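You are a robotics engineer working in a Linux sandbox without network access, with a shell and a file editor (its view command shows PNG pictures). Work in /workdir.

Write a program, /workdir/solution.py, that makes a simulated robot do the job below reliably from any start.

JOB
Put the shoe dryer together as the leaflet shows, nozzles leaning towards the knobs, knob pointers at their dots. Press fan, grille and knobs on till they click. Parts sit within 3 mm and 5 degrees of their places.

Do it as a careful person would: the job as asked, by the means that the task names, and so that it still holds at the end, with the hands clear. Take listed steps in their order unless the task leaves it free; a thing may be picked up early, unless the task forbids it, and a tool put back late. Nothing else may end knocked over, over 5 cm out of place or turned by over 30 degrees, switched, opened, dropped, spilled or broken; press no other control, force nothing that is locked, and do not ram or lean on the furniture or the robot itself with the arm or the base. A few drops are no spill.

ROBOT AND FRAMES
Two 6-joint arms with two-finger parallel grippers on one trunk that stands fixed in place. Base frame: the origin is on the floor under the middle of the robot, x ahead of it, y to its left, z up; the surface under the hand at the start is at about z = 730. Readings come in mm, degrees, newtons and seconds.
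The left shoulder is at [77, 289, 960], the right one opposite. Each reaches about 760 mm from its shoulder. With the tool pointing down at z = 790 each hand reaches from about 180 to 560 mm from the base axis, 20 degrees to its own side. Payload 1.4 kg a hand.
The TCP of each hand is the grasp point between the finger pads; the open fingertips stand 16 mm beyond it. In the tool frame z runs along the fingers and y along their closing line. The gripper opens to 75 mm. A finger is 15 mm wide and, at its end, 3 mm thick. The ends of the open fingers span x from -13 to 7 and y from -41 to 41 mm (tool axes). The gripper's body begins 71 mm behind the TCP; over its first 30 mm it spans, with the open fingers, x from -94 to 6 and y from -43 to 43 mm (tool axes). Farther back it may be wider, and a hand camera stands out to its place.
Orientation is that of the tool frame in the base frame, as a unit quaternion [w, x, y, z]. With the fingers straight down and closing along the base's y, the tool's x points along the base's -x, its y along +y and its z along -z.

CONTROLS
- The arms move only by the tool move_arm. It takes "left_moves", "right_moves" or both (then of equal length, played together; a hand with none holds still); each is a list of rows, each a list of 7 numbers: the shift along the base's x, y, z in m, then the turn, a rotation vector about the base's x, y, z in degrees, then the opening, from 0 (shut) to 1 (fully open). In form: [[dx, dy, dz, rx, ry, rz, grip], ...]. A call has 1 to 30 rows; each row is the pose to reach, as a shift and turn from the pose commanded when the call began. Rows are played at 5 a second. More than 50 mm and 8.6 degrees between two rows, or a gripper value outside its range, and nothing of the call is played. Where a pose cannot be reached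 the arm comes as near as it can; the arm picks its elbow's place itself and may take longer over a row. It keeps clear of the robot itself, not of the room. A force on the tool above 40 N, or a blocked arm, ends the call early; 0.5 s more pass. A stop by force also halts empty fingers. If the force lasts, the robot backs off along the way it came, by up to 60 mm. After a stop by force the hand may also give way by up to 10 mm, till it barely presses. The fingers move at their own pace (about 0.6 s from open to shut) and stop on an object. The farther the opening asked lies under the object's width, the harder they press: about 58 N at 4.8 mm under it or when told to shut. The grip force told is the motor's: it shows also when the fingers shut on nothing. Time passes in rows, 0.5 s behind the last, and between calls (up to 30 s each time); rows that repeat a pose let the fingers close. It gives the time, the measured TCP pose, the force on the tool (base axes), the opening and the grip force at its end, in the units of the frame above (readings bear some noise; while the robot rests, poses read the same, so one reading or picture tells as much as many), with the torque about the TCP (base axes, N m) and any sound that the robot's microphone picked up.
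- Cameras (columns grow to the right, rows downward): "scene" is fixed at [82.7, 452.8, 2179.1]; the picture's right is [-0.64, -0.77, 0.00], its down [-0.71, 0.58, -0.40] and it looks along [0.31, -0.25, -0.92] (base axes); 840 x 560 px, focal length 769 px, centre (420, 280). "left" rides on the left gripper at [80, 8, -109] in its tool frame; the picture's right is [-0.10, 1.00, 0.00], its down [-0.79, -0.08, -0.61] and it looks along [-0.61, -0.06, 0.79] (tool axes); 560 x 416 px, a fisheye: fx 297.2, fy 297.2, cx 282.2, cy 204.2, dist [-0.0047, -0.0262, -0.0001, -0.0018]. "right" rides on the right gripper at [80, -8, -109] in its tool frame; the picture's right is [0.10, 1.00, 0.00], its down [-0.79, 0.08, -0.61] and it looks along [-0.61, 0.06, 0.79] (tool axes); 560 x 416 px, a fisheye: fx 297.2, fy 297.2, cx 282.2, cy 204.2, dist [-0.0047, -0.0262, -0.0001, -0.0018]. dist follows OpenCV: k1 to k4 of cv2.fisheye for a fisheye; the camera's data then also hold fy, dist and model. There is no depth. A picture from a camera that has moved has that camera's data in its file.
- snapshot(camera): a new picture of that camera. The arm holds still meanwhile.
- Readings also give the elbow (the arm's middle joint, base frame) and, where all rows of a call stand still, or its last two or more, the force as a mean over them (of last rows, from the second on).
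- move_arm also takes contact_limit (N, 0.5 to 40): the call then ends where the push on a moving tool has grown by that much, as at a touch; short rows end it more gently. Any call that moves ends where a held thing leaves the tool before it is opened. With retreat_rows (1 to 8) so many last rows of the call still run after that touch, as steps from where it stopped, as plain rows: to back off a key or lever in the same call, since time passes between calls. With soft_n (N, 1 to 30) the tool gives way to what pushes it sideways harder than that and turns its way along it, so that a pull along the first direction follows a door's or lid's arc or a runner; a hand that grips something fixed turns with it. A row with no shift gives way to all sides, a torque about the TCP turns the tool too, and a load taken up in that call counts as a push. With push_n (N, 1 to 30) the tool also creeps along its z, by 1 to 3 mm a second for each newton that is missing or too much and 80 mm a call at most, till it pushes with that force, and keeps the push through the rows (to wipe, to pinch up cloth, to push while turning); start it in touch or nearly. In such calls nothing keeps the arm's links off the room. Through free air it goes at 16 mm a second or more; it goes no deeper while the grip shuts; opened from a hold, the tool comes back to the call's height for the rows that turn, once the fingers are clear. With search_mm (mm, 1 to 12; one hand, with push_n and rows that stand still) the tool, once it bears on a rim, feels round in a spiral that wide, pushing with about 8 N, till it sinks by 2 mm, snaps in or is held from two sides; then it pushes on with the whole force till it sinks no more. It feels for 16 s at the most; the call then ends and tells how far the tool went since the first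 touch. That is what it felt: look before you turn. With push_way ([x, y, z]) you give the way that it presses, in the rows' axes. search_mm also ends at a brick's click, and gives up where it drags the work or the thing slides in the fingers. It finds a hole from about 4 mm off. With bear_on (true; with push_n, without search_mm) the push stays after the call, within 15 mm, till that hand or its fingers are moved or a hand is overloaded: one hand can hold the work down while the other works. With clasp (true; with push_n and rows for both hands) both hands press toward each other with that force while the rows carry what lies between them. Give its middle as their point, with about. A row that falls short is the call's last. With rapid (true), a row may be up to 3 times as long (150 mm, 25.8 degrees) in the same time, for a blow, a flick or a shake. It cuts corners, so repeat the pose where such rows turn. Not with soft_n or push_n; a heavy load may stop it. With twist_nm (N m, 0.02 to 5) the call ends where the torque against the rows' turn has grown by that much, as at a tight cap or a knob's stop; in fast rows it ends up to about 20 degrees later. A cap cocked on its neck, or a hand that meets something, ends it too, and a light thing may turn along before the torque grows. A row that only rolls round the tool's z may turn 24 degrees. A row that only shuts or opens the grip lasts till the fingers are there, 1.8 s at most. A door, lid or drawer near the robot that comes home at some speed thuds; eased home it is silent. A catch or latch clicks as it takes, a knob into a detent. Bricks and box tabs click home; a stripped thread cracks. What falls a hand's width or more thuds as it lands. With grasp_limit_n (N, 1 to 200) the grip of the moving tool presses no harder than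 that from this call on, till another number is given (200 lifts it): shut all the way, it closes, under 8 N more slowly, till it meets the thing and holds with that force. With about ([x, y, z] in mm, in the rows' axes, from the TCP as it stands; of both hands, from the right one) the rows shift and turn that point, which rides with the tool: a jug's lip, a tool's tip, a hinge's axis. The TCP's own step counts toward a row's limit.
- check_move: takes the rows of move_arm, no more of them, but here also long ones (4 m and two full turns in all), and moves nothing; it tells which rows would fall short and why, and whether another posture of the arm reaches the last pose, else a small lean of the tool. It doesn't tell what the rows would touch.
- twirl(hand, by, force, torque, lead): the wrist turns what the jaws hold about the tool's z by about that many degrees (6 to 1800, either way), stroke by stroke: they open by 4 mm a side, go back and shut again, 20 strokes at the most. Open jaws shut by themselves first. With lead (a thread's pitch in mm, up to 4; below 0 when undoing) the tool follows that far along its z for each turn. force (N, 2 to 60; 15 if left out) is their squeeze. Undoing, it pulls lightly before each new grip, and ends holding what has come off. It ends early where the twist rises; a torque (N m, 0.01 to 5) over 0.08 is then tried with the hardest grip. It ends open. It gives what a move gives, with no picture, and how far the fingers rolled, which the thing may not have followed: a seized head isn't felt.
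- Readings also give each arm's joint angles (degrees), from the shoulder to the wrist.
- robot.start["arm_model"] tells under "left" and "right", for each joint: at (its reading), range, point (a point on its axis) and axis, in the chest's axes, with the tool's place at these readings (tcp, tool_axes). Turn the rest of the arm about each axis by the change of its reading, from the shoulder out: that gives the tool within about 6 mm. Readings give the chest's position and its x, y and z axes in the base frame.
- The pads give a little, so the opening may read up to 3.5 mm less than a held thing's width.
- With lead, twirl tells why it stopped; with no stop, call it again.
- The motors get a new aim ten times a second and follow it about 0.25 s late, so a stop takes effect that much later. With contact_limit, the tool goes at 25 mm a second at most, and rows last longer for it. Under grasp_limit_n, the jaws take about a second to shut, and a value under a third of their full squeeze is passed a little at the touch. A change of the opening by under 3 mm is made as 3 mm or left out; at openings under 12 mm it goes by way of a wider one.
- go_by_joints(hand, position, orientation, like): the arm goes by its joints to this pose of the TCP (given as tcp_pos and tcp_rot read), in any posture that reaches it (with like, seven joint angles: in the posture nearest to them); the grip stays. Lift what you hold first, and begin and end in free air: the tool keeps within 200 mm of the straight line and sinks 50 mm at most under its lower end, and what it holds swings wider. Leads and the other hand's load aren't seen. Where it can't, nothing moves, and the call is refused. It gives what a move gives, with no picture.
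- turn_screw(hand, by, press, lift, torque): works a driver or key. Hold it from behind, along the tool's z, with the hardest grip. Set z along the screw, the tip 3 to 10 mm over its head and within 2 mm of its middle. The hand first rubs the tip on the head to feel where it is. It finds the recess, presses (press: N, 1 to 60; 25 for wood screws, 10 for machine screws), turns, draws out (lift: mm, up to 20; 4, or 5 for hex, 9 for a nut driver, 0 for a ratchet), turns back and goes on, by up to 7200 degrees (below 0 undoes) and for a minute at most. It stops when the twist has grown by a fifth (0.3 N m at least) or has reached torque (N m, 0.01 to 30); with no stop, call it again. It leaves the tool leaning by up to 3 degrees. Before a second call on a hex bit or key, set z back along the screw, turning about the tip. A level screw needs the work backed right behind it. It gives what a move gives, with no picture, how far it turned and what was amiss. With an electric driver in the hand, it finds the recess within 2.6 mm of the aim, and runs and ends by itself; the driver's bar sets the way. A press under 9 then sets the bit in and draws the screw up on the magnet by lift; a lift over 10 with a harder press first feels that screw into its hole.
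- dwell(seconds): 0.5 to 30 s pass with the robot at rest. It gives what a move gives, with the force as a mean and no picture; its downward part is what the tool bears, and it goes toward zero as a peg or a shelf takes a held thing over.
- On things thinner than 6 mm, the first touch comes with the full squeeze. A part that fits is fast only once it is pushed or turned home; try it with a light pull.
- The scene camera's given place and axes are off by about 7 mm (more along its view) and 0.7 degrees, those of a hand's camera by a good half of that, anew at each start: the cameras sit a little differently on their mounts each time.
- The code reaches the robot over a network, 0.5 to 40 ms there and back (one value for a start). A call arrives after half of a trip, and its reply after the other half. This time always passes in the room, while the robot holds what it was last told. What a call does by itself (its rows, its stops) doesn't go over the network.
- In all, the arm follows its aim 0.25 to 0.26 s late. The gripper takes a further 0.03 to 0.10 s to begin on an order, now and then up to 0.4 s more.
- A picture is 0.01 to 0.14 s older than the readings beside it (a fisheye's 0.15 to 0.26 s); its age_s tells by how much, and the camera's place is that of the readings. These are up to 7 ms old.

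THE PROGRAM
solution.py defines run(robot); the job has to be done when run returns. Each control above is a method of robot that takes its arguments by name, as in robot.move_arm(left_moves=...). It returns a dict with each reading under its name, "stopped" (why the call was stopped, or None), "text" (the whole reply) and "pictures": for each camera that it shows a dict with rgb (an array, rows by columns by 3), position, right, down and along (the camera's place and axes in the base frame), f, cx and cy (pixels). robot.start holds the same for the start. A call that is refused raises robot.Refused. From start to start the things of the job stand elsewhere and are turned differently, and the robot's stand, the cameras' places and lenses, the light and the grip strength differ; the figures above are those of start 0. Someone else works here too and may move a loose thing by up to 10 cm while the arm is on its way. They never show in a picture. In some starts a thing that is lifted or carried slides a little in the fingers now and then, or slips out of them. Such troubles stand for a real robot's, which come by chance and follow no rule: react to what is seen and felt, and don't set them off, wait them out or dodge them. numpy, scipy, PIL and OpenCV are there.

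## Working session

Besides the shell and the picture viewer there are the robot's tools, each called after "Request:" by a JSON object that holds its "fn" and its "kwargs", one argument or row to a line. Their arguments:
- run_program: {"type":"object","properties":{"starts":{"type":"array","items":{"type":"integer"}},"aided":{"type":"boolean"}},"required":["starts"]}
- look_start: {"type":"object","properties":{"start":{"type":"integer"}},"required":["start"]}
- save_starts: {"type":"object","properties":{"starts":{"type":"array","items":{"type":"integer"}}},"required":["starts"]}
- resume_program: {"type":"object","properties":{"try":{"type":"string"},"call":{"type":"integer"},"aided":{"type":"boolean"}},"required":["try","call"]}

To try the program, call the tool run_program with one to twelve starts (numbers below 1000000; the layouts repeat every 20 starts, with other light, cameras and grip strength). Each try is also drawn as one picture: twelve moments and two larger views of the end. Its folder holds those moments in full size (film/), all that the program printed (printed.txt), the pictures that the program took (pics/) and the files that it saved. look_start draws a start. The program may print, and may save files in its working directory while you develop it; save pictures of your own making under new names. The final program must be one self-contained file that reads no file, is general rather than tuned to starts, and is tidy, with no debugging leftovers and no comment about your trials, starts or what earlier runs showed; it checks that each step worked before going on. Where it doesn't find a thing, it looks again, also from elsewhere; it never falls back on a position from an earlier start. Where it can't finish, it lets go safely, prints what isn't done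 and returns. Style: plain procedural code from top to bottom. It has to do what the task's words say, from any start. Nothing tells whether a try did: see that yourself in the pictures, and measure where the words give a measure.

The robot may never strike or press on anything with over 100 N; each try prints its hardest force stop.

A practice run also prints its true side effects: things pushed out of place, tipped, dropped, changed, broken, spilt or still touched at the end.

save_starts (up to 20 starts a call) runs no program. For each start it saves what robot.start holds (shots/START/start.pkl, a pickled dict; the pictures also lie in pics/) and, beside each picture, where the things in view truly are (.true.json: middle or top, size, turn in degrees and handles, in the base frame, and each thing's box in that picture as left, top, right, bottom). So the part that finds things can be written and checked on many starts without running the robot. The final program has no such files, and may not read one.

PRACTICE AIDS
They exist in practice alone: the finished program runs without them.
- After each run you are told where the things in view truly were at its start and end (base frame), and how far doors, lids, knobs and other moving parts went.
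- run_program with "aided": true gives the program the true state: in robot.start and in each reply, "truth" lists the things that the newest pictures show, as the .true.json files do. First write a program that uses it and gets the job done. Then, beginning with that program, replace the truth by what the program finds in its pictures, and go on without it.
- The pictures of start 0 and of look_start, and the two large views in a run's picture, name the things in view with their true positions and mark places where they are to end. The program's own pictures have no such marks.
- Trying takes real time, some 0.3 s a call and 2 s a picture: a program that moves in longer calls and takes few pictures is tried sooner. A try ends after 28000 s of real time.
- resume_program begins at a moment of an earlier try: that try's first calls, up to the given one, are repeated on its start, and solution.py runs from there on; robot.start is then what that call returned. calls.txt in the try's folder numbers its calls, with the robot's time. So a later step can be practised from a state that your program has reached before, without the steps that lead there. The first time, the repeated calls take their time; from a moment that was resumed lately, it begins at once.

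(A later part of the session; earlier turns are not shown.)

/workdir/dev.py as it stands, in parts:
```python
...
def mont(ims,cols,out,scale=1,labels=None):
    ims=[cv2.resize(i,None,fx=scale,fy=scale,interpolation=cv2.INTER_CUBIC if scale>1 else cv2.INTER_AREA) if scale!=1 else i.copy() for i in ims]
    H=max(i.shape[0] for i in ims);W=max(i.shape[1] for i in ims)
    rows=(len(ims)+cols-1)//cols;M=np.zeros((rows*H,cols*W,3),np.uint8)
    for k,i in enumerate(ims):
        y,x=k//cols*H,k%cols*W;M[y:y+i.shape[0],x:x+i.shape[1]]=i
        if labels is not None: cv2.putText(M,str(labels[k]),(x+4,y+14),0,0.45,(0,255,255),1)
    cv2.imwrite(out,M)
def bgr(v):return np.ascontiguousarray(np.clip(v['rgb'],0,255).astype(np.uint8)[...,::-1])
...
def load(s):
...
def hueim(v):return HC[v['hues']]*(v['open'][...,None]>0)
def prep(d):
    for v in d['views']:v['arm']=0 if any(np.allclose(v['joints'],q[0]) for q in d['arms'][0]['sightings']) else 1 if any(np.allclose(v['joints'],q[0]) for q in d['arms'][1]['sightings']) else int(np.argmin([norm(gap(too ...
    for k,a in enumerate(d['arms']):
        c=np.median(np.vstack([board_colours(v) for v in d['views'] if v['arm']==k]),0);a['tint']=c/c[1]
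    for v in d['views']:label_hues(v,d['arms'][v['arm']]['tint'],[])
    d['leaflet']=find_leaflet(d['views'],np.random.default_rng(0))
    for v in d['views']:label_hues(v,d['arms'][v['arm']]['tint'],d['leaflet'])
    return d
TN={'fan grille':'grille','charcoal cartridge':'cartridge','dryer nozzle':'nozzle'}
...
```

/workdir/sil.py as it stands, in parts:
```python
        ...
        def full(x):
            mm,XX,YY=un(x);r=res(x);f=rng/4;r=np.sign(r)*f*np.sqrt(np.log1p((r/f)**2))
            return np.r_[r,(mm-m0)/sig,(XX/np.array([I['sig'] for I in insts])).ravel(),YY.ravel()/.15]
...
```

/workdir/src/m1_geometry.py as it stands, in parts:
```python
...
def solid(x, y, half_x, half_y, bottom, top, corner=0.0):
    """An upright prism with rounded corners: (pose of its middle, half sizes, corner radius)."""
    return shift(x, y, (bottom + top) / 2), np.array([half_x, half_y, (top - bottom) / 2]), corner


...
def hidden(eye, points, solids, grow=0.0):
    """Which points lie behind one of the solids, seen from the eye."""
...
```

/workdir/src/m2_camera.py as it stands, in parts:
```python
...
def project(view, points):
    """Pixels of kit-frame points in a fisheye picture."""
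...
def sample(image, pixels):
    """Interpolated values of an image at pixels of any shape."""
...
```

Request:
{"fn": "run_program", "kwargs": {
  "starts": [5,6,7,9,10,11,13,15,18],
  "aided": true
}}

```text
start 5: the program ran to its end; ended at 134 s after 79 calls; force stops 0; side effects: none; picture: runs/011_start5/film.png
truly, at the start (base frame, mm): long duct middle [463.0, 429.0, 792.0], turned 0.0 degrees; dryer nozzle middle [523.0, -104.0, 784.0], turned 86.0 degrees; long duct middle [313.0, 227.0, 792.0], turned -56.0 degrees; dryer nozzle middle [617.0, -242.0, 741.0], turned 105.0 degrees; long duct middle [559.0, 149.0, 781.0], turned 81.0 degrees; dryer nozzle middle [409.0, -228.0, 784.0], turned 172.0 degrees; long duct middle [331.0, 526.0, 748.0], turned -116.0 degrees; dryer nozzle middle [379.0, -299.0, 786.0], turned -90.0 degrees; short duct middle [348.0, 295.0, 780.0], turned -167.0 degrees; charcoal cartridge middle [215.0, 415.0, 763.0], turned 162.0 degrees; short duct middle [541.0, 301.0, 769.0], turned -6.0 degrees; charcoal cartridge middle [438.0, 209.0, 763.0], turned -155.0 degrees; dust filter middle [273.0, -325.0, 748.0], turned 172.0 degrees; heat knob middle [283.0, 83.0, 750.0], turned 160.0 degrees; timer knob middle [217.0, -16.0, 750.0], turned -119.0 degrees; fan wheel middle [214.0, -196.0, 753.0], turned 21.0 degrees
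truly, at the end (base frame, mm): long duct middle [463.0, 429.0, 792.0], turned 0.0 degrees; dryer nozzle middle [523.0, -104.0, 784.0], turned 86.0 degrees; dryer nozzle middle [617.0, -242.0, 741.0], turned 105.0 degrees; long duct middle [559.0, 149.0, 781.0], turned 81.0 degrees; dryer nozzle middle [409.0, -228.0, 784.0], turned 172.0 degrees; long duct middle [331.0, 526.0, 748.0], turned -116.0 degrees; dryer nozzle middle [379.0, -299.0, 786.0], turned -90.0 degrees; charcoal cartridge middle [215.0, 415.0, 763.0], turned 162.0 degrees; short duct middle [541.0, 301.0, 769.0], turned -6.0 degrees; charcoal cartridge middle [438.0, 209.0, 763.0], turned -155.0 degrees; dust filter middle [273.0, -325.0, 748.0], turned 172.0 degrees; timer knob middle [217.0, -16.0, 750.0], turned -119.0 degrees; fan wheel middle [214.0, -196.0, 753.0], turned 21.0 degrees; duster middle [533.0, -500.0, 747.0], its own corners [[601.0, -600.0, 731.0], [516.0, -583.0, 752.0], [467.0, -385.0, 731.0], [606.0, -519.0, 749.0]], 33% lying open
True 7 True 7 16 17 20 66

start 6: the program ran to its end; ended at 128 s after 75 calls; force stops 0; side effects: none; picture: runs/011_start6/film.png
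truly, at the start (base frame, mm): long duct middle [579.0, 466.0, 748.0], turned 118.0 degrees; dryer nozzle middle [662.0, -221.0, 773.0], turned -125.0 degrees; long duct middle [578.0, 261.0, 794.0], turned -90.0 degrees; dryer nozzle middle [648.0, -335.0, 773.0], turned 179.0 degrees; long duct middle [322.0, 273.0, 792.0], turned 50.0 degrees; dryer nozzle middle [480.0, -272.0, 784.0], turned 175.0 degrees; long duct middle [386.0, 380.0, 792.0], turned 125.0 degrees; dryer nozzle middle [530.0, -386.0, 784.0], turned -12.0 degrees; short duct middle [642.0, 197.0, 769.0], turned 14.0 degrees; charcoal cartridge middle [329.0, 375.0, 763.0], turned -28.0 degrees; short duct middle [659.0, 34.0, 769.0], turned 38.0 degrees; charcoal cartridge middle [429.0, 203.0, 763.0], turned -14.0 degrees; dust filter middle [354.0, -382.0, 748.0], turned -80.0 degrees; heat knob middle [307.0, 57.0, 750.0], turned -79.0 degrees; timer knob middle [336.0, -136.0, 750.0], turned 64.0 degrees; fan wheel middle [378.0, -209.0, 753.0], turned -90.0 degrees
truly, at the end (base frame, mm): long duct middle [579.0, 466.0, 748.0], turned 118.0 degrees; dryer nozzle middle [662.0, -221.0, 773.0], turned -125.0 degrees; long duct middle [578.0, 261.0, 794.0], turned -90.0 degrees; dryer nozzle middle [648.0, -335.0, 773.0], turned 179.0 degrees; long duct middle [322.0, 273.0, 792.0], turned 50.0 degrees; dryer nozzle middle [480.0, -272.0, 784.0], turned 175.0 degrees; long duct middle [386.0, 380.0, 792.0], turned 125.0 degrees; dryer nozzle middle [530.0, -386.0, 784.0], turned -12.0 degrees; short duct middle [642.0, 197.0, 769.0], turned 14.0 degrees; charcoal cartridge middle [329.0, 375.0, 763.0], turned -28.0 degrees; short duct middle [659.0, 34.0, 769.0], turned 38.0 degrees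; charcoal cartridge middle [429.0, 203.0, 763.0], turned -14.0 degrees; dust filter middle [354.0, -382.0, 748.0], turned -80.0 degrees; heat knob middle [307.0, 57.0, 750.0], turned -79.0 degrees; timer knob middle [336.0, -136.0, 750.0], turned 64.0 degrees; fan wheel middle [378.0, -209.0, 753.0], turned -90.0 degrees
True 7 True 7 17 17 20 61

start 7: the program ran to its end; ended at 127 s after 75 calls; force stops 0; side effects: none; picture: runs/011_start7/film.png
truly, at the start (base frame, mm): long duct middle [593.0, 399.0, 781.0], turned 96.0 degrees; dryer nozzle middle [609.0, -158.0, 773.0], turned 147.0 degrees; long duct middle [402.0, 284.0, 793.0], turned 19.0 degrees; dryer nozzle middle [530.0, -312.0, 747.0], turned 91.0 degrees; long duct middle [282.0, 137.0, 792.0], turned -157.0 degrees; dryer nozzle middle [429.0, -124.0, 786.0], turned -90.0 degrees; long duct middle [379.0, 470.0, 792.0], turned 71.0 degrees; dryer nozzle middle [429.0, -249.0, 786.0], turned -90.0 degrees; short duct middle [486.0, 345.0, 781.0], turned 130.0 degrees; charcoal cartridge middle [386.0, 414.0, 763.0], turned 111.0 degrees; short duct middle [642.0, 125.0, 748.0], turned 169.0 degrees; charcoal cartridge middle [380.0, 340.0, 763.0], turned 176.0 degrees; dust filter middle [349.0, -288.0, 748.0], turned -5.0 degrees; heat knob middle [337.0, 206.0, 750.0], turned 73.0 degrees; timer knob middle [339.0, 39.0, 750.0], turned -173.0 degrees; fan wheel middle [605.0, -7.0, 742.0], turned -131.0 degrees
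truly, at the end (base frame, mm): long duct middle [593.0, 399.0, 781.0], turned 96.0 degrees; dryer nozzle middle [609.0, -158.0, 773.0], turned 147.0 degrees; long duct middle [402.0, 284.0, 793.0], turned 19.0 degrees; dryer nozzle middle [530.0, -312.0, 747.0], turned 91.0 degrees; long duct middle [282.0, 137.0, 792.0], turned -157.0 degrees; dryer nozzle middle [429.0, -124.0, 786.0], turned -90.0 degrees; long duct middle [379.0, 470.0, 792.0], turned 71.0 degrees; dryer nozzle middle [429.0, -249.0, 786.0], turned -90.0 degrees; short duct middle [486.0, 345.0, 781.0], turned 130.0 degrees; charcoal cartridge middle [386.0, 414.0, 763.0], turned 111.0 degrees; short duct middle [642.0, 125.0, 748.0], turned 169.0 degrees; charcoal cartridge middle [380.0, 340.0, 763.0], turned 176.0 degrees; dust filter middle [349.0, -288.0, 748.0], turned -5.0 degrees; heat knob middle [337.0, 206.0, 750.0], turned 73.0 degrees; timer knob middle [339.0, 39.0, 750.0], turned -173.0 degrees; fan wheel middle [605.0, -7.0, 742.0], turned -131.0 degrees
True 7 True 7 19 15 20 64

start 9: the program ran to its end; ended at 122 s after 75 calls; force stops 0; side effects: none; picture: runs/011_start9/film.png
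truly, at the start (base frame, mm): long duct middle [695.0, 509.0, 748.0], turned 56.0 degrees; dryer nozzle middle [690.0, -134.0, 741.0], turned 102.0 degrees; long duct middle [617.0, 323.0, 792.0], turned 126.0 degrees; dryer nozzle middle [578.0, -276.0, 786.0], turned 177.0 degrees; long duct middle [539.0, 283.0, 793.0], turned -84.0 degrees; dryer nozzle middle [541.0, -159.0, 784.0], turned -78.0 degrees; long duct middle [402.0, 511.0, 744.0], turned 90.0 degrees; dryer nozzle middle [455.0, -199.0, 784.0], turned -2.0 degrees; short duct middle [619.0, 177.0, 780.0], turned 117.0 degrees; charcoal cartridge middle [347.0, 418.0, 763.0], turned 153.0 degrees; short duct middle [380.0, 170.0, 780.0], turned 139.0 degrees; charcoal cartridge middle [538.0, 363.0, 763.0], turned 164.0 degrees; dust filter middle [363.0, -287.0, 748.0], turned 173.0 degrees; heat knob middle [310.0, 130.0, 750.0], turned -159.0 degrees; timer knob middle [313.0, 12.0, 750.0], turned -75.0 degrees; fan wheel middle [359.0, -88.0, 753.0], turned 75.0 degrees
truly, at the end (base frame, mm): long duct middle [695.0, 509.0, 748.0], turned 56.0 degrees; dryer nozzle middle [690.0, -134.0, 741.0], turned 102.0 degrees; long duct middle [617.0, 323.0, 792.0], turned 126.0 degrees; dryer nozzle middle [578.0, -276.0, 786.0], turned 177.0 degrees; long duct middle [539.0, 283.0, 793.0], turned -84.0 degrees; dryer nozzle middle [541.0, -159.0, 784.0], turned -78.0 degrees; long duct middle [402.0, 511.0, 744.0], turned 90.0 degrees; dryer nozzle middle [455.0, -199.0, 784.0], turned -2.0 degrees; short duct middle [619.0, 177.0, 780.0], turned 117.0 degrees; charcoal cartridge middle [347.0, 418.0, 763.0], turned 153.0 degrees; short duct middle [380.0, 170.0, 780.0], turned 139.0 degrees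; charcoal cartridge middle [538.0, 363.0, 763.0], turned 164.0 degrees; dust filter middle [363.0, -287.0, 748.0], turned 173.0 degrees; heat knob middle [310.0, 130.0, 750.0], turned -159.0 degrees; timer knob middle [313.0, 12.0, 750.0], turned -75.0 degrees; fan wheel middle [359.0, -88.0, 753.0], turned 75.0 degrees
True 7 True 7 17 16 20 61

start 10: the program ran to its end; ended at 124 s after 75 calls; force stops 0; side effects: none; picture: runs/011_start10/film.png
truly, at the start (base frame, mm): long duct middle [625.0, 398.0, 747.0], turned 94.0 degrees; dryer nozzle middle [605.0, -135.0, 773.0], turned -30.0 degrees; long duct middle [595.0, 317.0, 781.0], turned 104.0 degrees; dryer nozzle middle [502.0, -339.0, 784.0], turned 95.0 degrees; long duct middle [389.0, 215.0, 792.0], turned 157.0 degrees; dryer nozzle middle [463.0, -130.0, 752.0], turned 89.0 degrees; long duct middle [321.0, 524.0, 744.0], turned -6.0 degrees; dryer nozzle middle [408.0, -223.0, 784.0], turned 86.0 degrees; short duct middle [656.0, 219.0, 748.0], turned -160.0 degrees; charcoal cartridge middle [264.0, 354.0, 763.0], turned 93.0 degrees; short duct middle [597.0, 98.0, 769.0], turned -95.0 degrees; charcoal cartridge middle [308.0, 332.0, 763.0], turned -21.0 degrees; dust filter middle [279.0, -313.0, 748.0], turned -62.0 degrees; heat knob middle [287.0, 89.0, 750.0], turned -20.0 degrees; timer knob middle [287.0, -24.0, 750.0], turned 101.0 degrees; fan wheel middle [245.0, -111.0, 751.0], turned 19.0 degrees
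truly, at the end (base frame, mm): long duct middle [625.0, 398.0, 747.0], turned 94.0 degrees; dryer nozzle middle [605.0, -135.0, 773.0], turned -30.0 degrees; long duct middle [595.0, 317.0, 781.0], turned 104.0 degrees; dryer nozzle middle [502.0, -339.0, 784.0], turned 95.0 degrees; long duct middle [389.0, 215.0, 792.0], turned 157.0 degrees; dryer nozzle middle [463.0, -130.0, 752.0], turned 89.0 degrees; long duct middle [321.0, 524.0, 744.0], turned -6.0 degrees; dryer nozzle middle [408.0, -223.0, 784.0], turned 86.0 degrees; short duct middle [656.0, 219.0, 748.0], turned -160.0 degrees; charcoal cartridge middle [264.0, 354.0, 763.0], turned 93.0 degrees; short duct middle [597.0, 98.0, 769.0], turned -95.0 degrees; charcoal cartridge middle [308.0, 332.0, 763.0], turned -21.0 degrees; dust filter middle [279.0, -313.0, 748.0], turned -62.0 degrees; heat knob middle [287.0, 89.0, 750.0], turned -20.0 degrees; timer knob middle [287.0, -24.0, 750.0], turned 101.0 degrees; fan wheel middle [245.0, -111.0, 751.0], turned 19.0 degrees
True 7 True 7 16 17 20 60

start 11: the program ran to its end; ended at 142 s after 76 calls; force stops 0; side effects: none; picture: runs/011_start11/film.png
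truly, at the start (base frame, mm): long duct middle [607.0, 347.0, 781.0], turned 168.0 degrees; dryer nozzle middle [631.0, -131.0, 741.0], turned 68.0 degrees; long duct middle [267.0, 129.0, 792.0], turned 169.0 degrees; dryer nozzle middle [607.0, -329.0, 773.0], turned 113.0 degrees; long duct middle [652.0, 145.0, 744.0], turned -94.0 degrees; dryer nozzle middle [430.0, -224.0, 786.0], turned -90.0 degrees; long duct middle [280.0, 340.0, 792.0], turned -76.0 degrees; dryer nozzle middle [404.0, -338.0, 785.0], turned -2.0 degrees; short duct middle [443.0, 261.0, 782.0], turned -90.0 degrees; charcoal cartridge middle [415.0, 301.0, 763.0], turned -100.0 degrees; short duct middle [488.0, 241.0, 781.0], turned -10.0 degrees; charcoal cartridge middle [279.0, 175.0, 763.0], turned -98.0 degrees; dust filter middle [291.0, -311.0, 748.0], turned 0.0 degrees; heat knob middle [258.0, 60.0, 750.0], turned 119.0 degrees; timer knob middle [289.0, -24.0, 750.0], turned -60.0 degrees; fan wheel middle [275.0, -174.0, 753.0], turned -176.0 degrees
truly, at the end (base frame, mm): long duct middle [607.0, 347.0, 781.0], turned 168.0 degrees; dryer nozzle middle [631.0, -131.0, 741.0], turned 68.0 degrees; long duct middle [267.0, 129.0, 792.0], turned 169.0 degrees; dryer nozzle middle [607.0, -329.0, 773.0], turned 113.0 degrees; long duct middle [652.0, 145.0, 744.0], turned -94.0 degrees; dryer nozzle middle [430.0, -224.0, 786.0], turned -90.0 degrees; long duct middle [280.0, 340.0, 792.0], turned -76.0 degrees; dryer nozzle middle [404.0, -338.0, 785.0], turned -2.0 degrees; short duct middle [443.0, 261.0, 782.0], turned -90.0 degrees; charcoal cartridge middle [415.0, 301.0, 763.0], turned -100.0 degrees; short duct middle [488.0, 241.0, 781.0], turned -10.0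 degrees; charcoal cartridge middle [279.0, 175.0, 763.0], turned -98.0 degrees; dust filter middle [291.0, -311.0, 748.0], turned 0.0 degrees; heat knob middle [258.0, 60.0, 750.0], turned 119.0 degrees; timer knob middle [289.0, -24.0, 750.0], turned -60.0 degrees; fan wheel middle [275.0, -174.0, 753.0], turned -176.0 degrees
True 7 True 7 15 16 20 66

start 13: the program ran to its end; ended at 137 s after 76 calls; force stops 0; side effects: none; picture: runs/011_start13/film.png
truly, at the start (base frame, mm): long duct middle [627.0, 293.0, 744.0], turned -115.0 degrees; dryer nozzle middle [615.0, -136.0, 773.0], turned 99.0 degrees; long duct middle [560.0, 220.0, 793.0], turned 136.0 degrees; dryer nozzle middle [668.0, -397.0, 741.0], turned 38.0 degrees; long duct middle [401.0, 202.0, 793.0], turned 154.0 degrees; dryer nozzle middle [430.0, -224.0, 786.0], turned -90.0 degrees; long duct middle [369.0, 472.0, 748.0], turned -76.0 degrees; dryer nozzle middle [403.0, -291.0, 784.0], turned -175.0 degrees; short duct middle [258.0, 271.0, 780.0], turned -94.0 degrees; charcoal cartridge middle [323.0, 362.0, 763.0], turned -63.0 degrees; short duct middle [482.0, 203.0, 780.0], turned -104.0 degrees; charcoal cartridge middle [437.0, 152.0, 763.0], turned -83.0 degrees; dust filter middle [295.0, -380.0, 748.0], turned -152.0 degrees; heat knob middle [284.0, 113.0, 750.0], turned -39.0 degrees; timer knob middle [261.0, -37.0, 750.0], turned 116.0 degrees; fan wheel middle [309.0, -179.0, 753.0], turned 42.0 degrees
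truly, at the end (base frame, mm): long duct middle [627.0, 293.0, 744.0], turned -115.0 degrees; dryer nozzle middle [615.0, -136.0, 773.0], turned 99.0 degrees; long duct middle [560.0, 220.0, 793.0], turned 136.0 degrees; dryer nozzle middle [668.0, -397.0, 741.0], turned 38.0 degrees; long duct middle [401.0, 202.0, 793.0], turned 154.0 degrees; dryer nozzle middle [430.0, -224.0, 786.0], turned -90.0 degrees; long duct middle [369.0, 472.0, 748.0], turned -76.0 degrees; dryer nozzle middle [403.0, -291.0, 784.0], turned -175.0 degrees; short duct middle [258.0, 271.0, 780.0], turned -94.0 degrees; charcoal cartridge middle [323.0, 362.0, 763.0], turned -63.0 degrees; short duct middle [482.0, 203.0, 780.0], turned -104.0 degrees; dust filter middle [295.0, -380.0, 748.0], turned -152.0 degrees; heat knob middle [284.0, 113.0, 750.0], turned -39.0 degrees; timer knob middle [261.0, -37.0, 750.0], turned 116.0 degrees; fan wheel middle [309.0, -179.0, 753.0], turned 42.0 degrees; fan grille middle [318.0, 186.0, 754.0], turned -90.0 degrees
True 7 True 7 17 17 20 64

start 15: the program ran to its end; ended at 139 s after 77 calls; force stops 0; side effects: none; picture: runs/011_start15/film.png
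truly, at the start (base frame, mm): long duct middle [445.0, 375.0, 744.0], turned -121.0 degrees; dryer nozzle middle [589.0, -341.0, 773.0], turned -168.0 degrees; long duct middle [594.0, -22.0, 781.0], turned -24.0 degrees; dryer nozzle middle [597.0, -441.0, 773.0], turned -7.0 degrees; long duct middle [528.0, 136.0, 794.0], turned -90.0 degrees; dryer nozzle middle [490.0, -307.0, 760.0], turned -121.0 degrees; long duct middle [288.0, 244.0, 792.0], turned 107.0 degrees; dryer nozzle middle [462.0, -419.0, 763.0], turned -106.0 degrees; short duct middle [627.0, 164.0, 748.0], turned -25.0 degrees; charcoal cartridge middle [384.0, 265.0, 763.0], turned 130.0 degrees; short duct middle [392.0, 212.0, 780.0], turned -88.0 degrees; charcoal cartridge middle [600.0, 55.0, 752.0], turned 169.0 degrees; dust filter middle [260.0, -363.0, 748.0], turned 93.0 degrees; heat knob middle [308.0, -19.0, 750.0], turned -55.0 degrees; timer knob middle [327.0, -115.0, 750.0], turned 152.0 degrees; fan wheel middle [272.0, -192.0, 753.0], turned -66.0 degrees
truly, at the end (base frame, mm): long duct middle [445.0, 375.0, 744.0], turned -121.0 degrees; dryer nozzle middle [589.0, -341.0, 773.0], turned -168.0 degrees; long duct middle [594.0, -22.0, 781.0], turned -24.0 degrees; dryer nozzle middle [597.0, -441.0, 773.0], turned -7.0 degrees; long duct middle [528.0, 136.0, 794.0], turned -90.0 degrees; dryer nozzle middle [490.0, -307.0, 760.0], turned -121.0 degrees; dryer nozzle middle [462.0, -419.0, 763.0], turned -106.0 degrees; short duct middle [627.0, 164.0, 748.0], turned -25.0 degrees; charcoal cartridge middle [384.0, 265.0, 763.0], turned 130.0 degrees; short duct middle [392.0, 212.0, 780.0], turned -88.0 degrees; charcoal cartridge middle [600.0, 55.0, 752.0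], turned 169.0 degrees; dust filter middle [260.0, -363.0, 748.0], turned 93.0 degrees; heat knob middle [308.0, -19.0, 750.0], turned -55.0 degrees; timer knob middle [327.0, -115.0, 750.0], turned 152.0 degrees; fan wheel middle [272.0, -192.0, 753.0], turned -66.0 degrees; fan grille middle [318.0, 136.0, 754.0], turned -90.0 degrees
True 7 True 7 16 18 20 62

start 18: the program ran to its end; ended at 124 s after 75 calls; force stops 0; side effects: none; picture: runs/011_start18/film.png
truly, at the start (base frame, mm): long duct middle [542.0, 366.0, 781.0], turned 177.0 degrees; dryer nozzle middle [475.0, -294.0, 784.0], turned 6.0 degrees; long duct middle [478.0, 261.0, 794.0], turned -90.0 degrees; dryer nozzle middle [560.0, -391.0, 773.0], turned 74.0 degrees; long duct middle [515.0, 187.0, 792.0], turned -89.0 degrees; dryer nozzle middle [392.0, -287.0, 784.0], turned -88.0 degrees; long duct middle [364.0, 477.0, 748.0], turned 131.0 degrees; dryer nozzle middle [380.0, -349.0, 786.0], turned -90.0 degrees; short duct middle [577.0, 256.0, 744.0], turned 73.0 degrees; charcoal cartridge middle [338.0, 287.0, 763.0], turned -9.0 degrees; short duct middle [352.0, 206.0, 780.0], turned -176.0 degrees; charcoal cartridge middle [293.0, 271.0, 763.0], turned -90.0 degrees; dust filter middle [262.0, -306.0, 748.0], turned -16.0 degrees; heat knob middle [236.0, 61.0, 750.0], turned 58.0 degrees; timer knob middle [277.0, -12.0, 750.0], turned -3.0 degrees; fan wheel middle [260.0, -189.0, 753.0], turned 37.0 degrees
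truly, at the end (base frame, mm): long duct middle [542.0, 366.0, 781.0], turned 177.0 degrees; dryer nozzle middle [475.0, -294.0, 784.0], turned 6.0 degrees; long duct middle [478.0, 261.0, 794.0], turned -90.0 degrees; dryer nozzle middle [560.0, -391.0, 773.0], turned 74.0 degrees; long duct middle [515.0, 187.0, 792.0], turned -89.0 degrees; dryer nozzle middle [392.0, -287.0, 784.0], turned -88.0 degrees; long duct middle [364.0, 477.0, 748.0], turned 131.0 degrees; dryer nozzle middle [380.0, -349.0, 786.0], turned -90.0 degrees; short duct middle [577.0, 256.0, 744.0], turned 73.0 degrees; charcoal cartridge middle [338.0, 287.0, 763.0], turned -9.0 degrees; short duct middle [352.0, 206.0, 780.0], turned -176.0 degrees; charcoal cartridge middle [293.0, 271.0, 763.0], turned -90.0 degrees; dust filter middle [262.0, -306.0, 748.0], turned -16.0 degrees; heat knob middle [236.0, 61.0, 750.0], turned 58.0 degrees; timer knob middle [277.0, -12.0, 750.0], turned -3.0 degrees; fan wheel middle [260.0, -189.0, 753.0], turned 37.0 degrees
True 7 True 7 14 20 20 61
```

View /workdir/runs/011_start15/film.png

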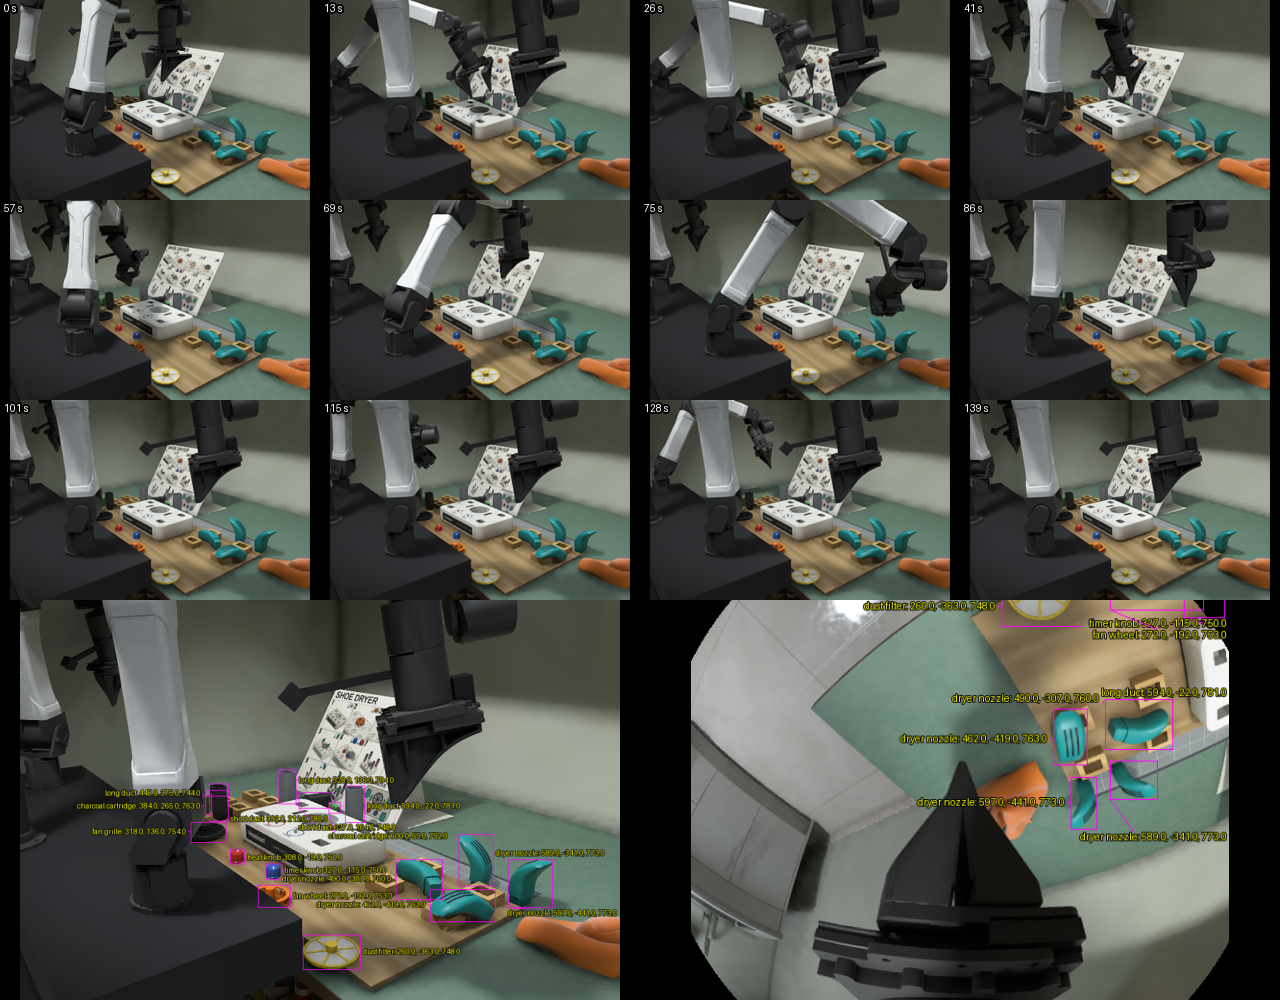

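```bash
cd /workdir && cat > t12.py <<'E'
from dev import *
d=prep(load(int(sys.argv[1])));V=d['views'];ks=list(map(int,sys.argv[2:]))
mont([im for k in ks for im in (bgr(V[k]),hueim(V[k]))],4,'tmp/a.png',0.75)
E
python3 t12.py 0 1 5 12 14 16 18
```

```text
(no output)
```

View /workdir/tmp/a.png

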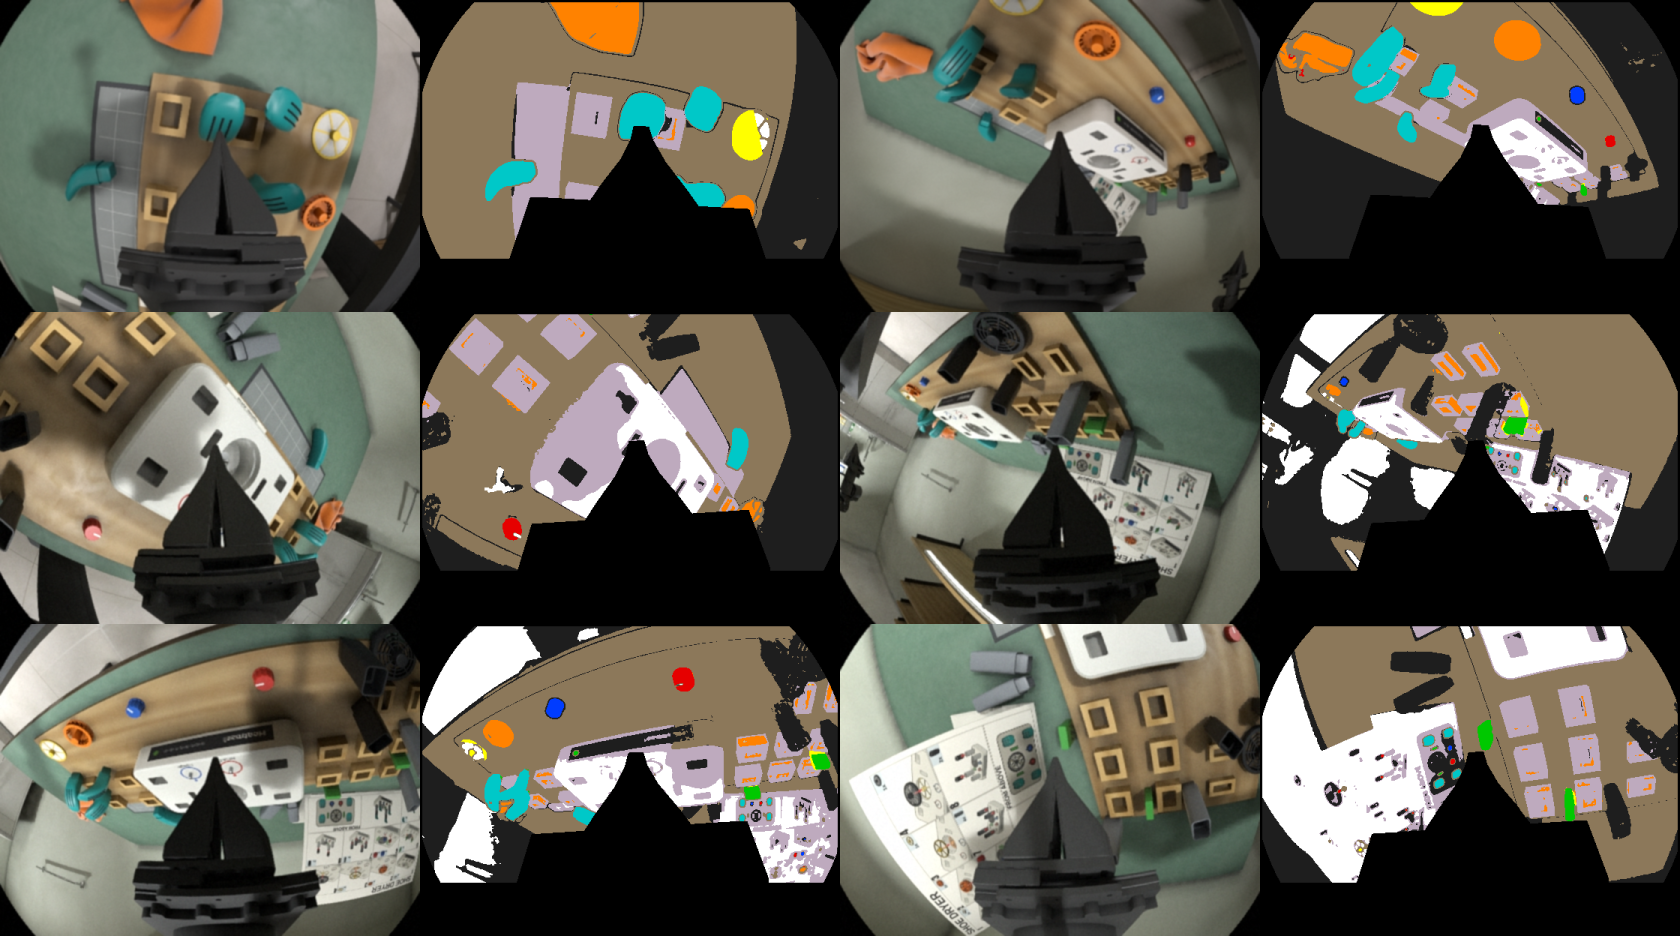

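```bash
cd /workdir && cat > t13.py <<'E'
from dev import *
ims=[];lab=[]
for s in range(20):
    d=load(s);V=d['views']
    p=np.array([170,250,-60.])
    v=max(V,key=lambda v:sample(v['open'],project(v,p+np.array([[0,0,0],[40,0,0],[0,60,0],[0,-60,0],[-40,0,0]]))).sum()-norm(project(v,p)-[280,150])/200)
    ims.append(bgr(v)[:330,20:540]);lab.append(s)
mont(ims,4,'tmp/b.png',0.75,lab)
E
python3 t13.py
```

```text
(no output)
```

View /workdir/tmp/b.png

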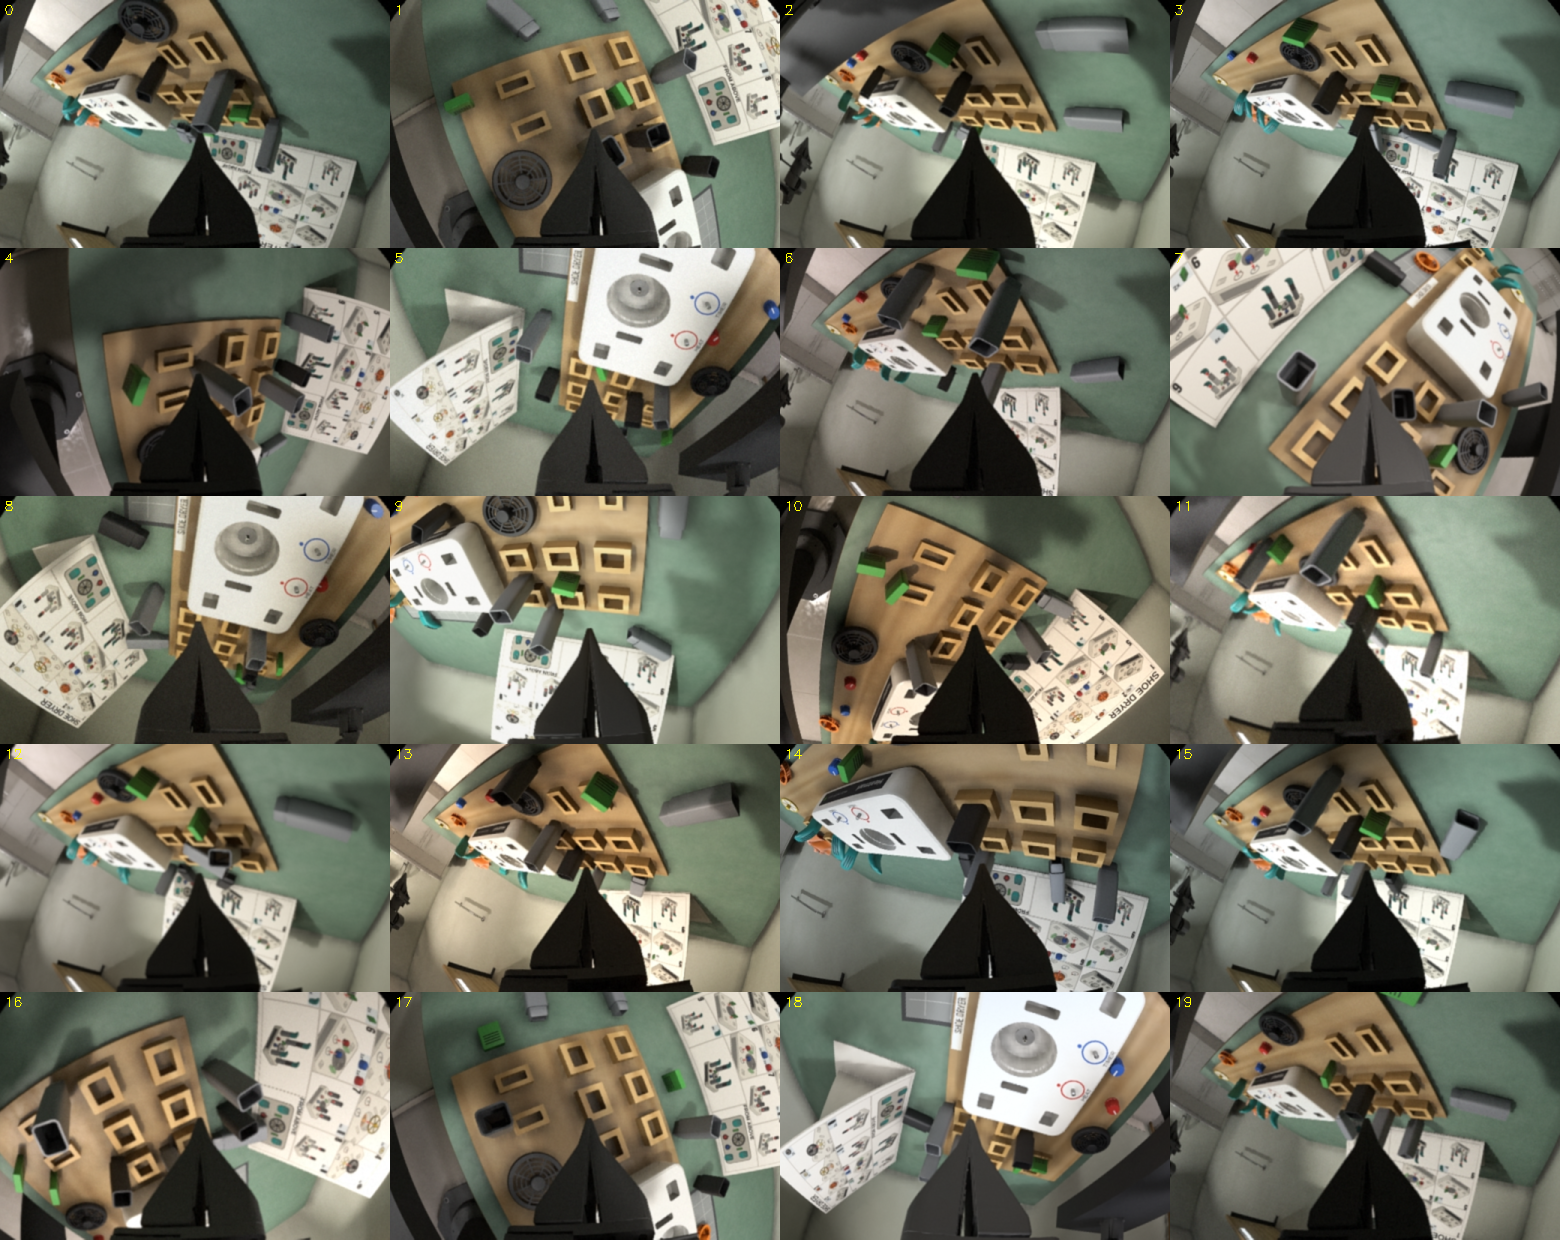

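```bash
cd /workdir && cat > t14.py <<'E'
from dev import *
S={k:[] for k in ['long duct','short duct','dust filter','cartridge','nozzle','board','table','holder']}
for s in range(0,20,2):
    d=prep(load(s));V=d['views']
    for v in V:
        rgb = cv2.GaussianBlur(v['rgb'], (0, 0), 0.7) * (WOOD_TINT / d['arms'][v['arm']]['tint']).astype(np.float32) + 6
        r,b=np.log(rgb[...,0]/rgb[...,1]),np.log(rgb[...,2]/rgb[...,1]);g=(v['hues']==0)&(v['open']>0)
        f=np.dstack([r,b,rgb[...,1]/np.median(rgb[...,1][g])])
        bodies=[]
        for t in d['truth']:
            k=TN.get(t['name'],t['name']);bodies.append(solid(*t['c'][:2],50,50,t['c'][2]-50,t['c'][2]+50) if t['tilt']>5 or k=='nozzle' else solid(*t['c'][:2],*([42,42] if k in('dust filter','fan wheel','grille') else [22,22]),-70,2*t['c'][2]+60))
        bodies.append(solid(-131,160,60,80,-60,-30))
        def add(k,P,scr):
            P=P[~hidden(v['pose'][:3,3],P,scr+FIXTURES*(k!='holder')+[BASE]+d['leaflet'],3)];uv=project(v,P);ok=(sample(v['open'],uv)>.99)&(norm(P-v['pose'][:3,3],axis=1)<450);S[k].append(sample(f,uv[ok]))
        rg=np.random.default_rng(1)
        for t,bd in zip(d['truth'],bodies):
            k=TN.get(t['name'],t['name']);scr=[x for x in bodies if x is not bd]
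            if k.endswith('duct') and t['tilt']<3:add(k,t['c']+rg.uniform(-1,1,(20,3))*[5,5,28],scr)
            if k=='cartridge' and t['tilt']<3:add(k,t['c']+rg.uniform(-1,1,(20,3))*[2,2,14],scr)
            if k=='dust filter':a=rg.uniform(0,7,40);add(k,t['c']+np.c_[36*np.cos(a),36*np.sin(a),0*a-4],scr)
        add('board',np.c_[rg.uniform(-185,115,100),rg.uniform(-380,380,100),np.full(100,BOARD)],bodies)
        add('table',np.c_[rg.uniform(-150,250,100),rg.uniform(420,520,100)*np.sign(rg.normal(size=100)),np.full(100,TABLE)],bodies)
        add('holder',np.vstack([np.array([*h,-48])+rg.uniform(-1,1,(5,3))*[17,20,7] for h in HOLDERS]),bodies)
col={'board':(90,120,140),'table':(100,160,100),'holder':(190,170,190),'long duct':(255,200,0),'short duct':(255,0,255),'dust filter':(0,255,255),'cartridge':(0,255,0)}
A=np.zeros((700,700,3),np.uint8);B=A.copy()
for k,c in col.items():
    P=np.vstack(S[k]);P=P[np.random.permutation(len(P))[:2500]];print(k,len(P),np.percentile(P,[5,50,95],axis=0).T.round(2).tolist())
    for r,b,l in P:
        cv2.circle(A,(int(400+r*400),int(120-b*400)),1,c,-1)
        if abs(r*.85+b*.5)<.16:cv2.circle(B,(int(150+(0.5*r-0.85*b)*500),int(250-np.log(l)*150)),1,c,-1)
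for x in np.arange(-1,1.3,.2):
    cv2.putText(A,f'{x:.1f}',(int(390+x*400),695),0,.4,(255,255,255));cv2.putText(A,f'{-x:.1f}',(0,int(124+x*400)),0,.4,(255,255,255));cv2.putText(B,f'{x:.1f}',(int(140+x*500),695),0,.4,(255,255,255))
for l in(.1,.2,.3,.5,1,2):cv2.putText(B,str(l),(0,int(254-np.log(l)*150)),0,.4,(255,255,255))
cv2.imwrite('tmp/a.png',np.hstack([A,B]))
E
python3 t14.py
```

```text
board 1395 [[0.13, 0.17, 0.21], [-0.35, -0.28, -0.19], [0.63, 1.05, 1.35]]
table 2118 [[-0.2, -0.16, 0.58], [-0.7, -0.12, -0.08], [0.64, 1.04, 1.27]]
holder 1762 [[0.13, 0.19, 0.3], [-0.59, -0.37, -0.2], [0.32, 0.85, 1.63]]
long duct 2286 [[-0.05, 0.01, 0.09], [-0.17, -0.03, 0.02], [0.32, 0.66, 0.91]]
short duct 1383 [[-0.04, 0.09, 0.16], [-0.32, -0.12, 0.0], [0.09, 0.27, 0.41]]
dust filter 1875 [[0.06, 0.12, 0.18], [-0.79, -0.56, -0.31], [0.87, 1.3, 1.62]]
cartridge 2408 [[-0.65, -0.45, -0.2], [-0.9, -0.69, -0.46], [0.32, 0.69, 1.53]]
```

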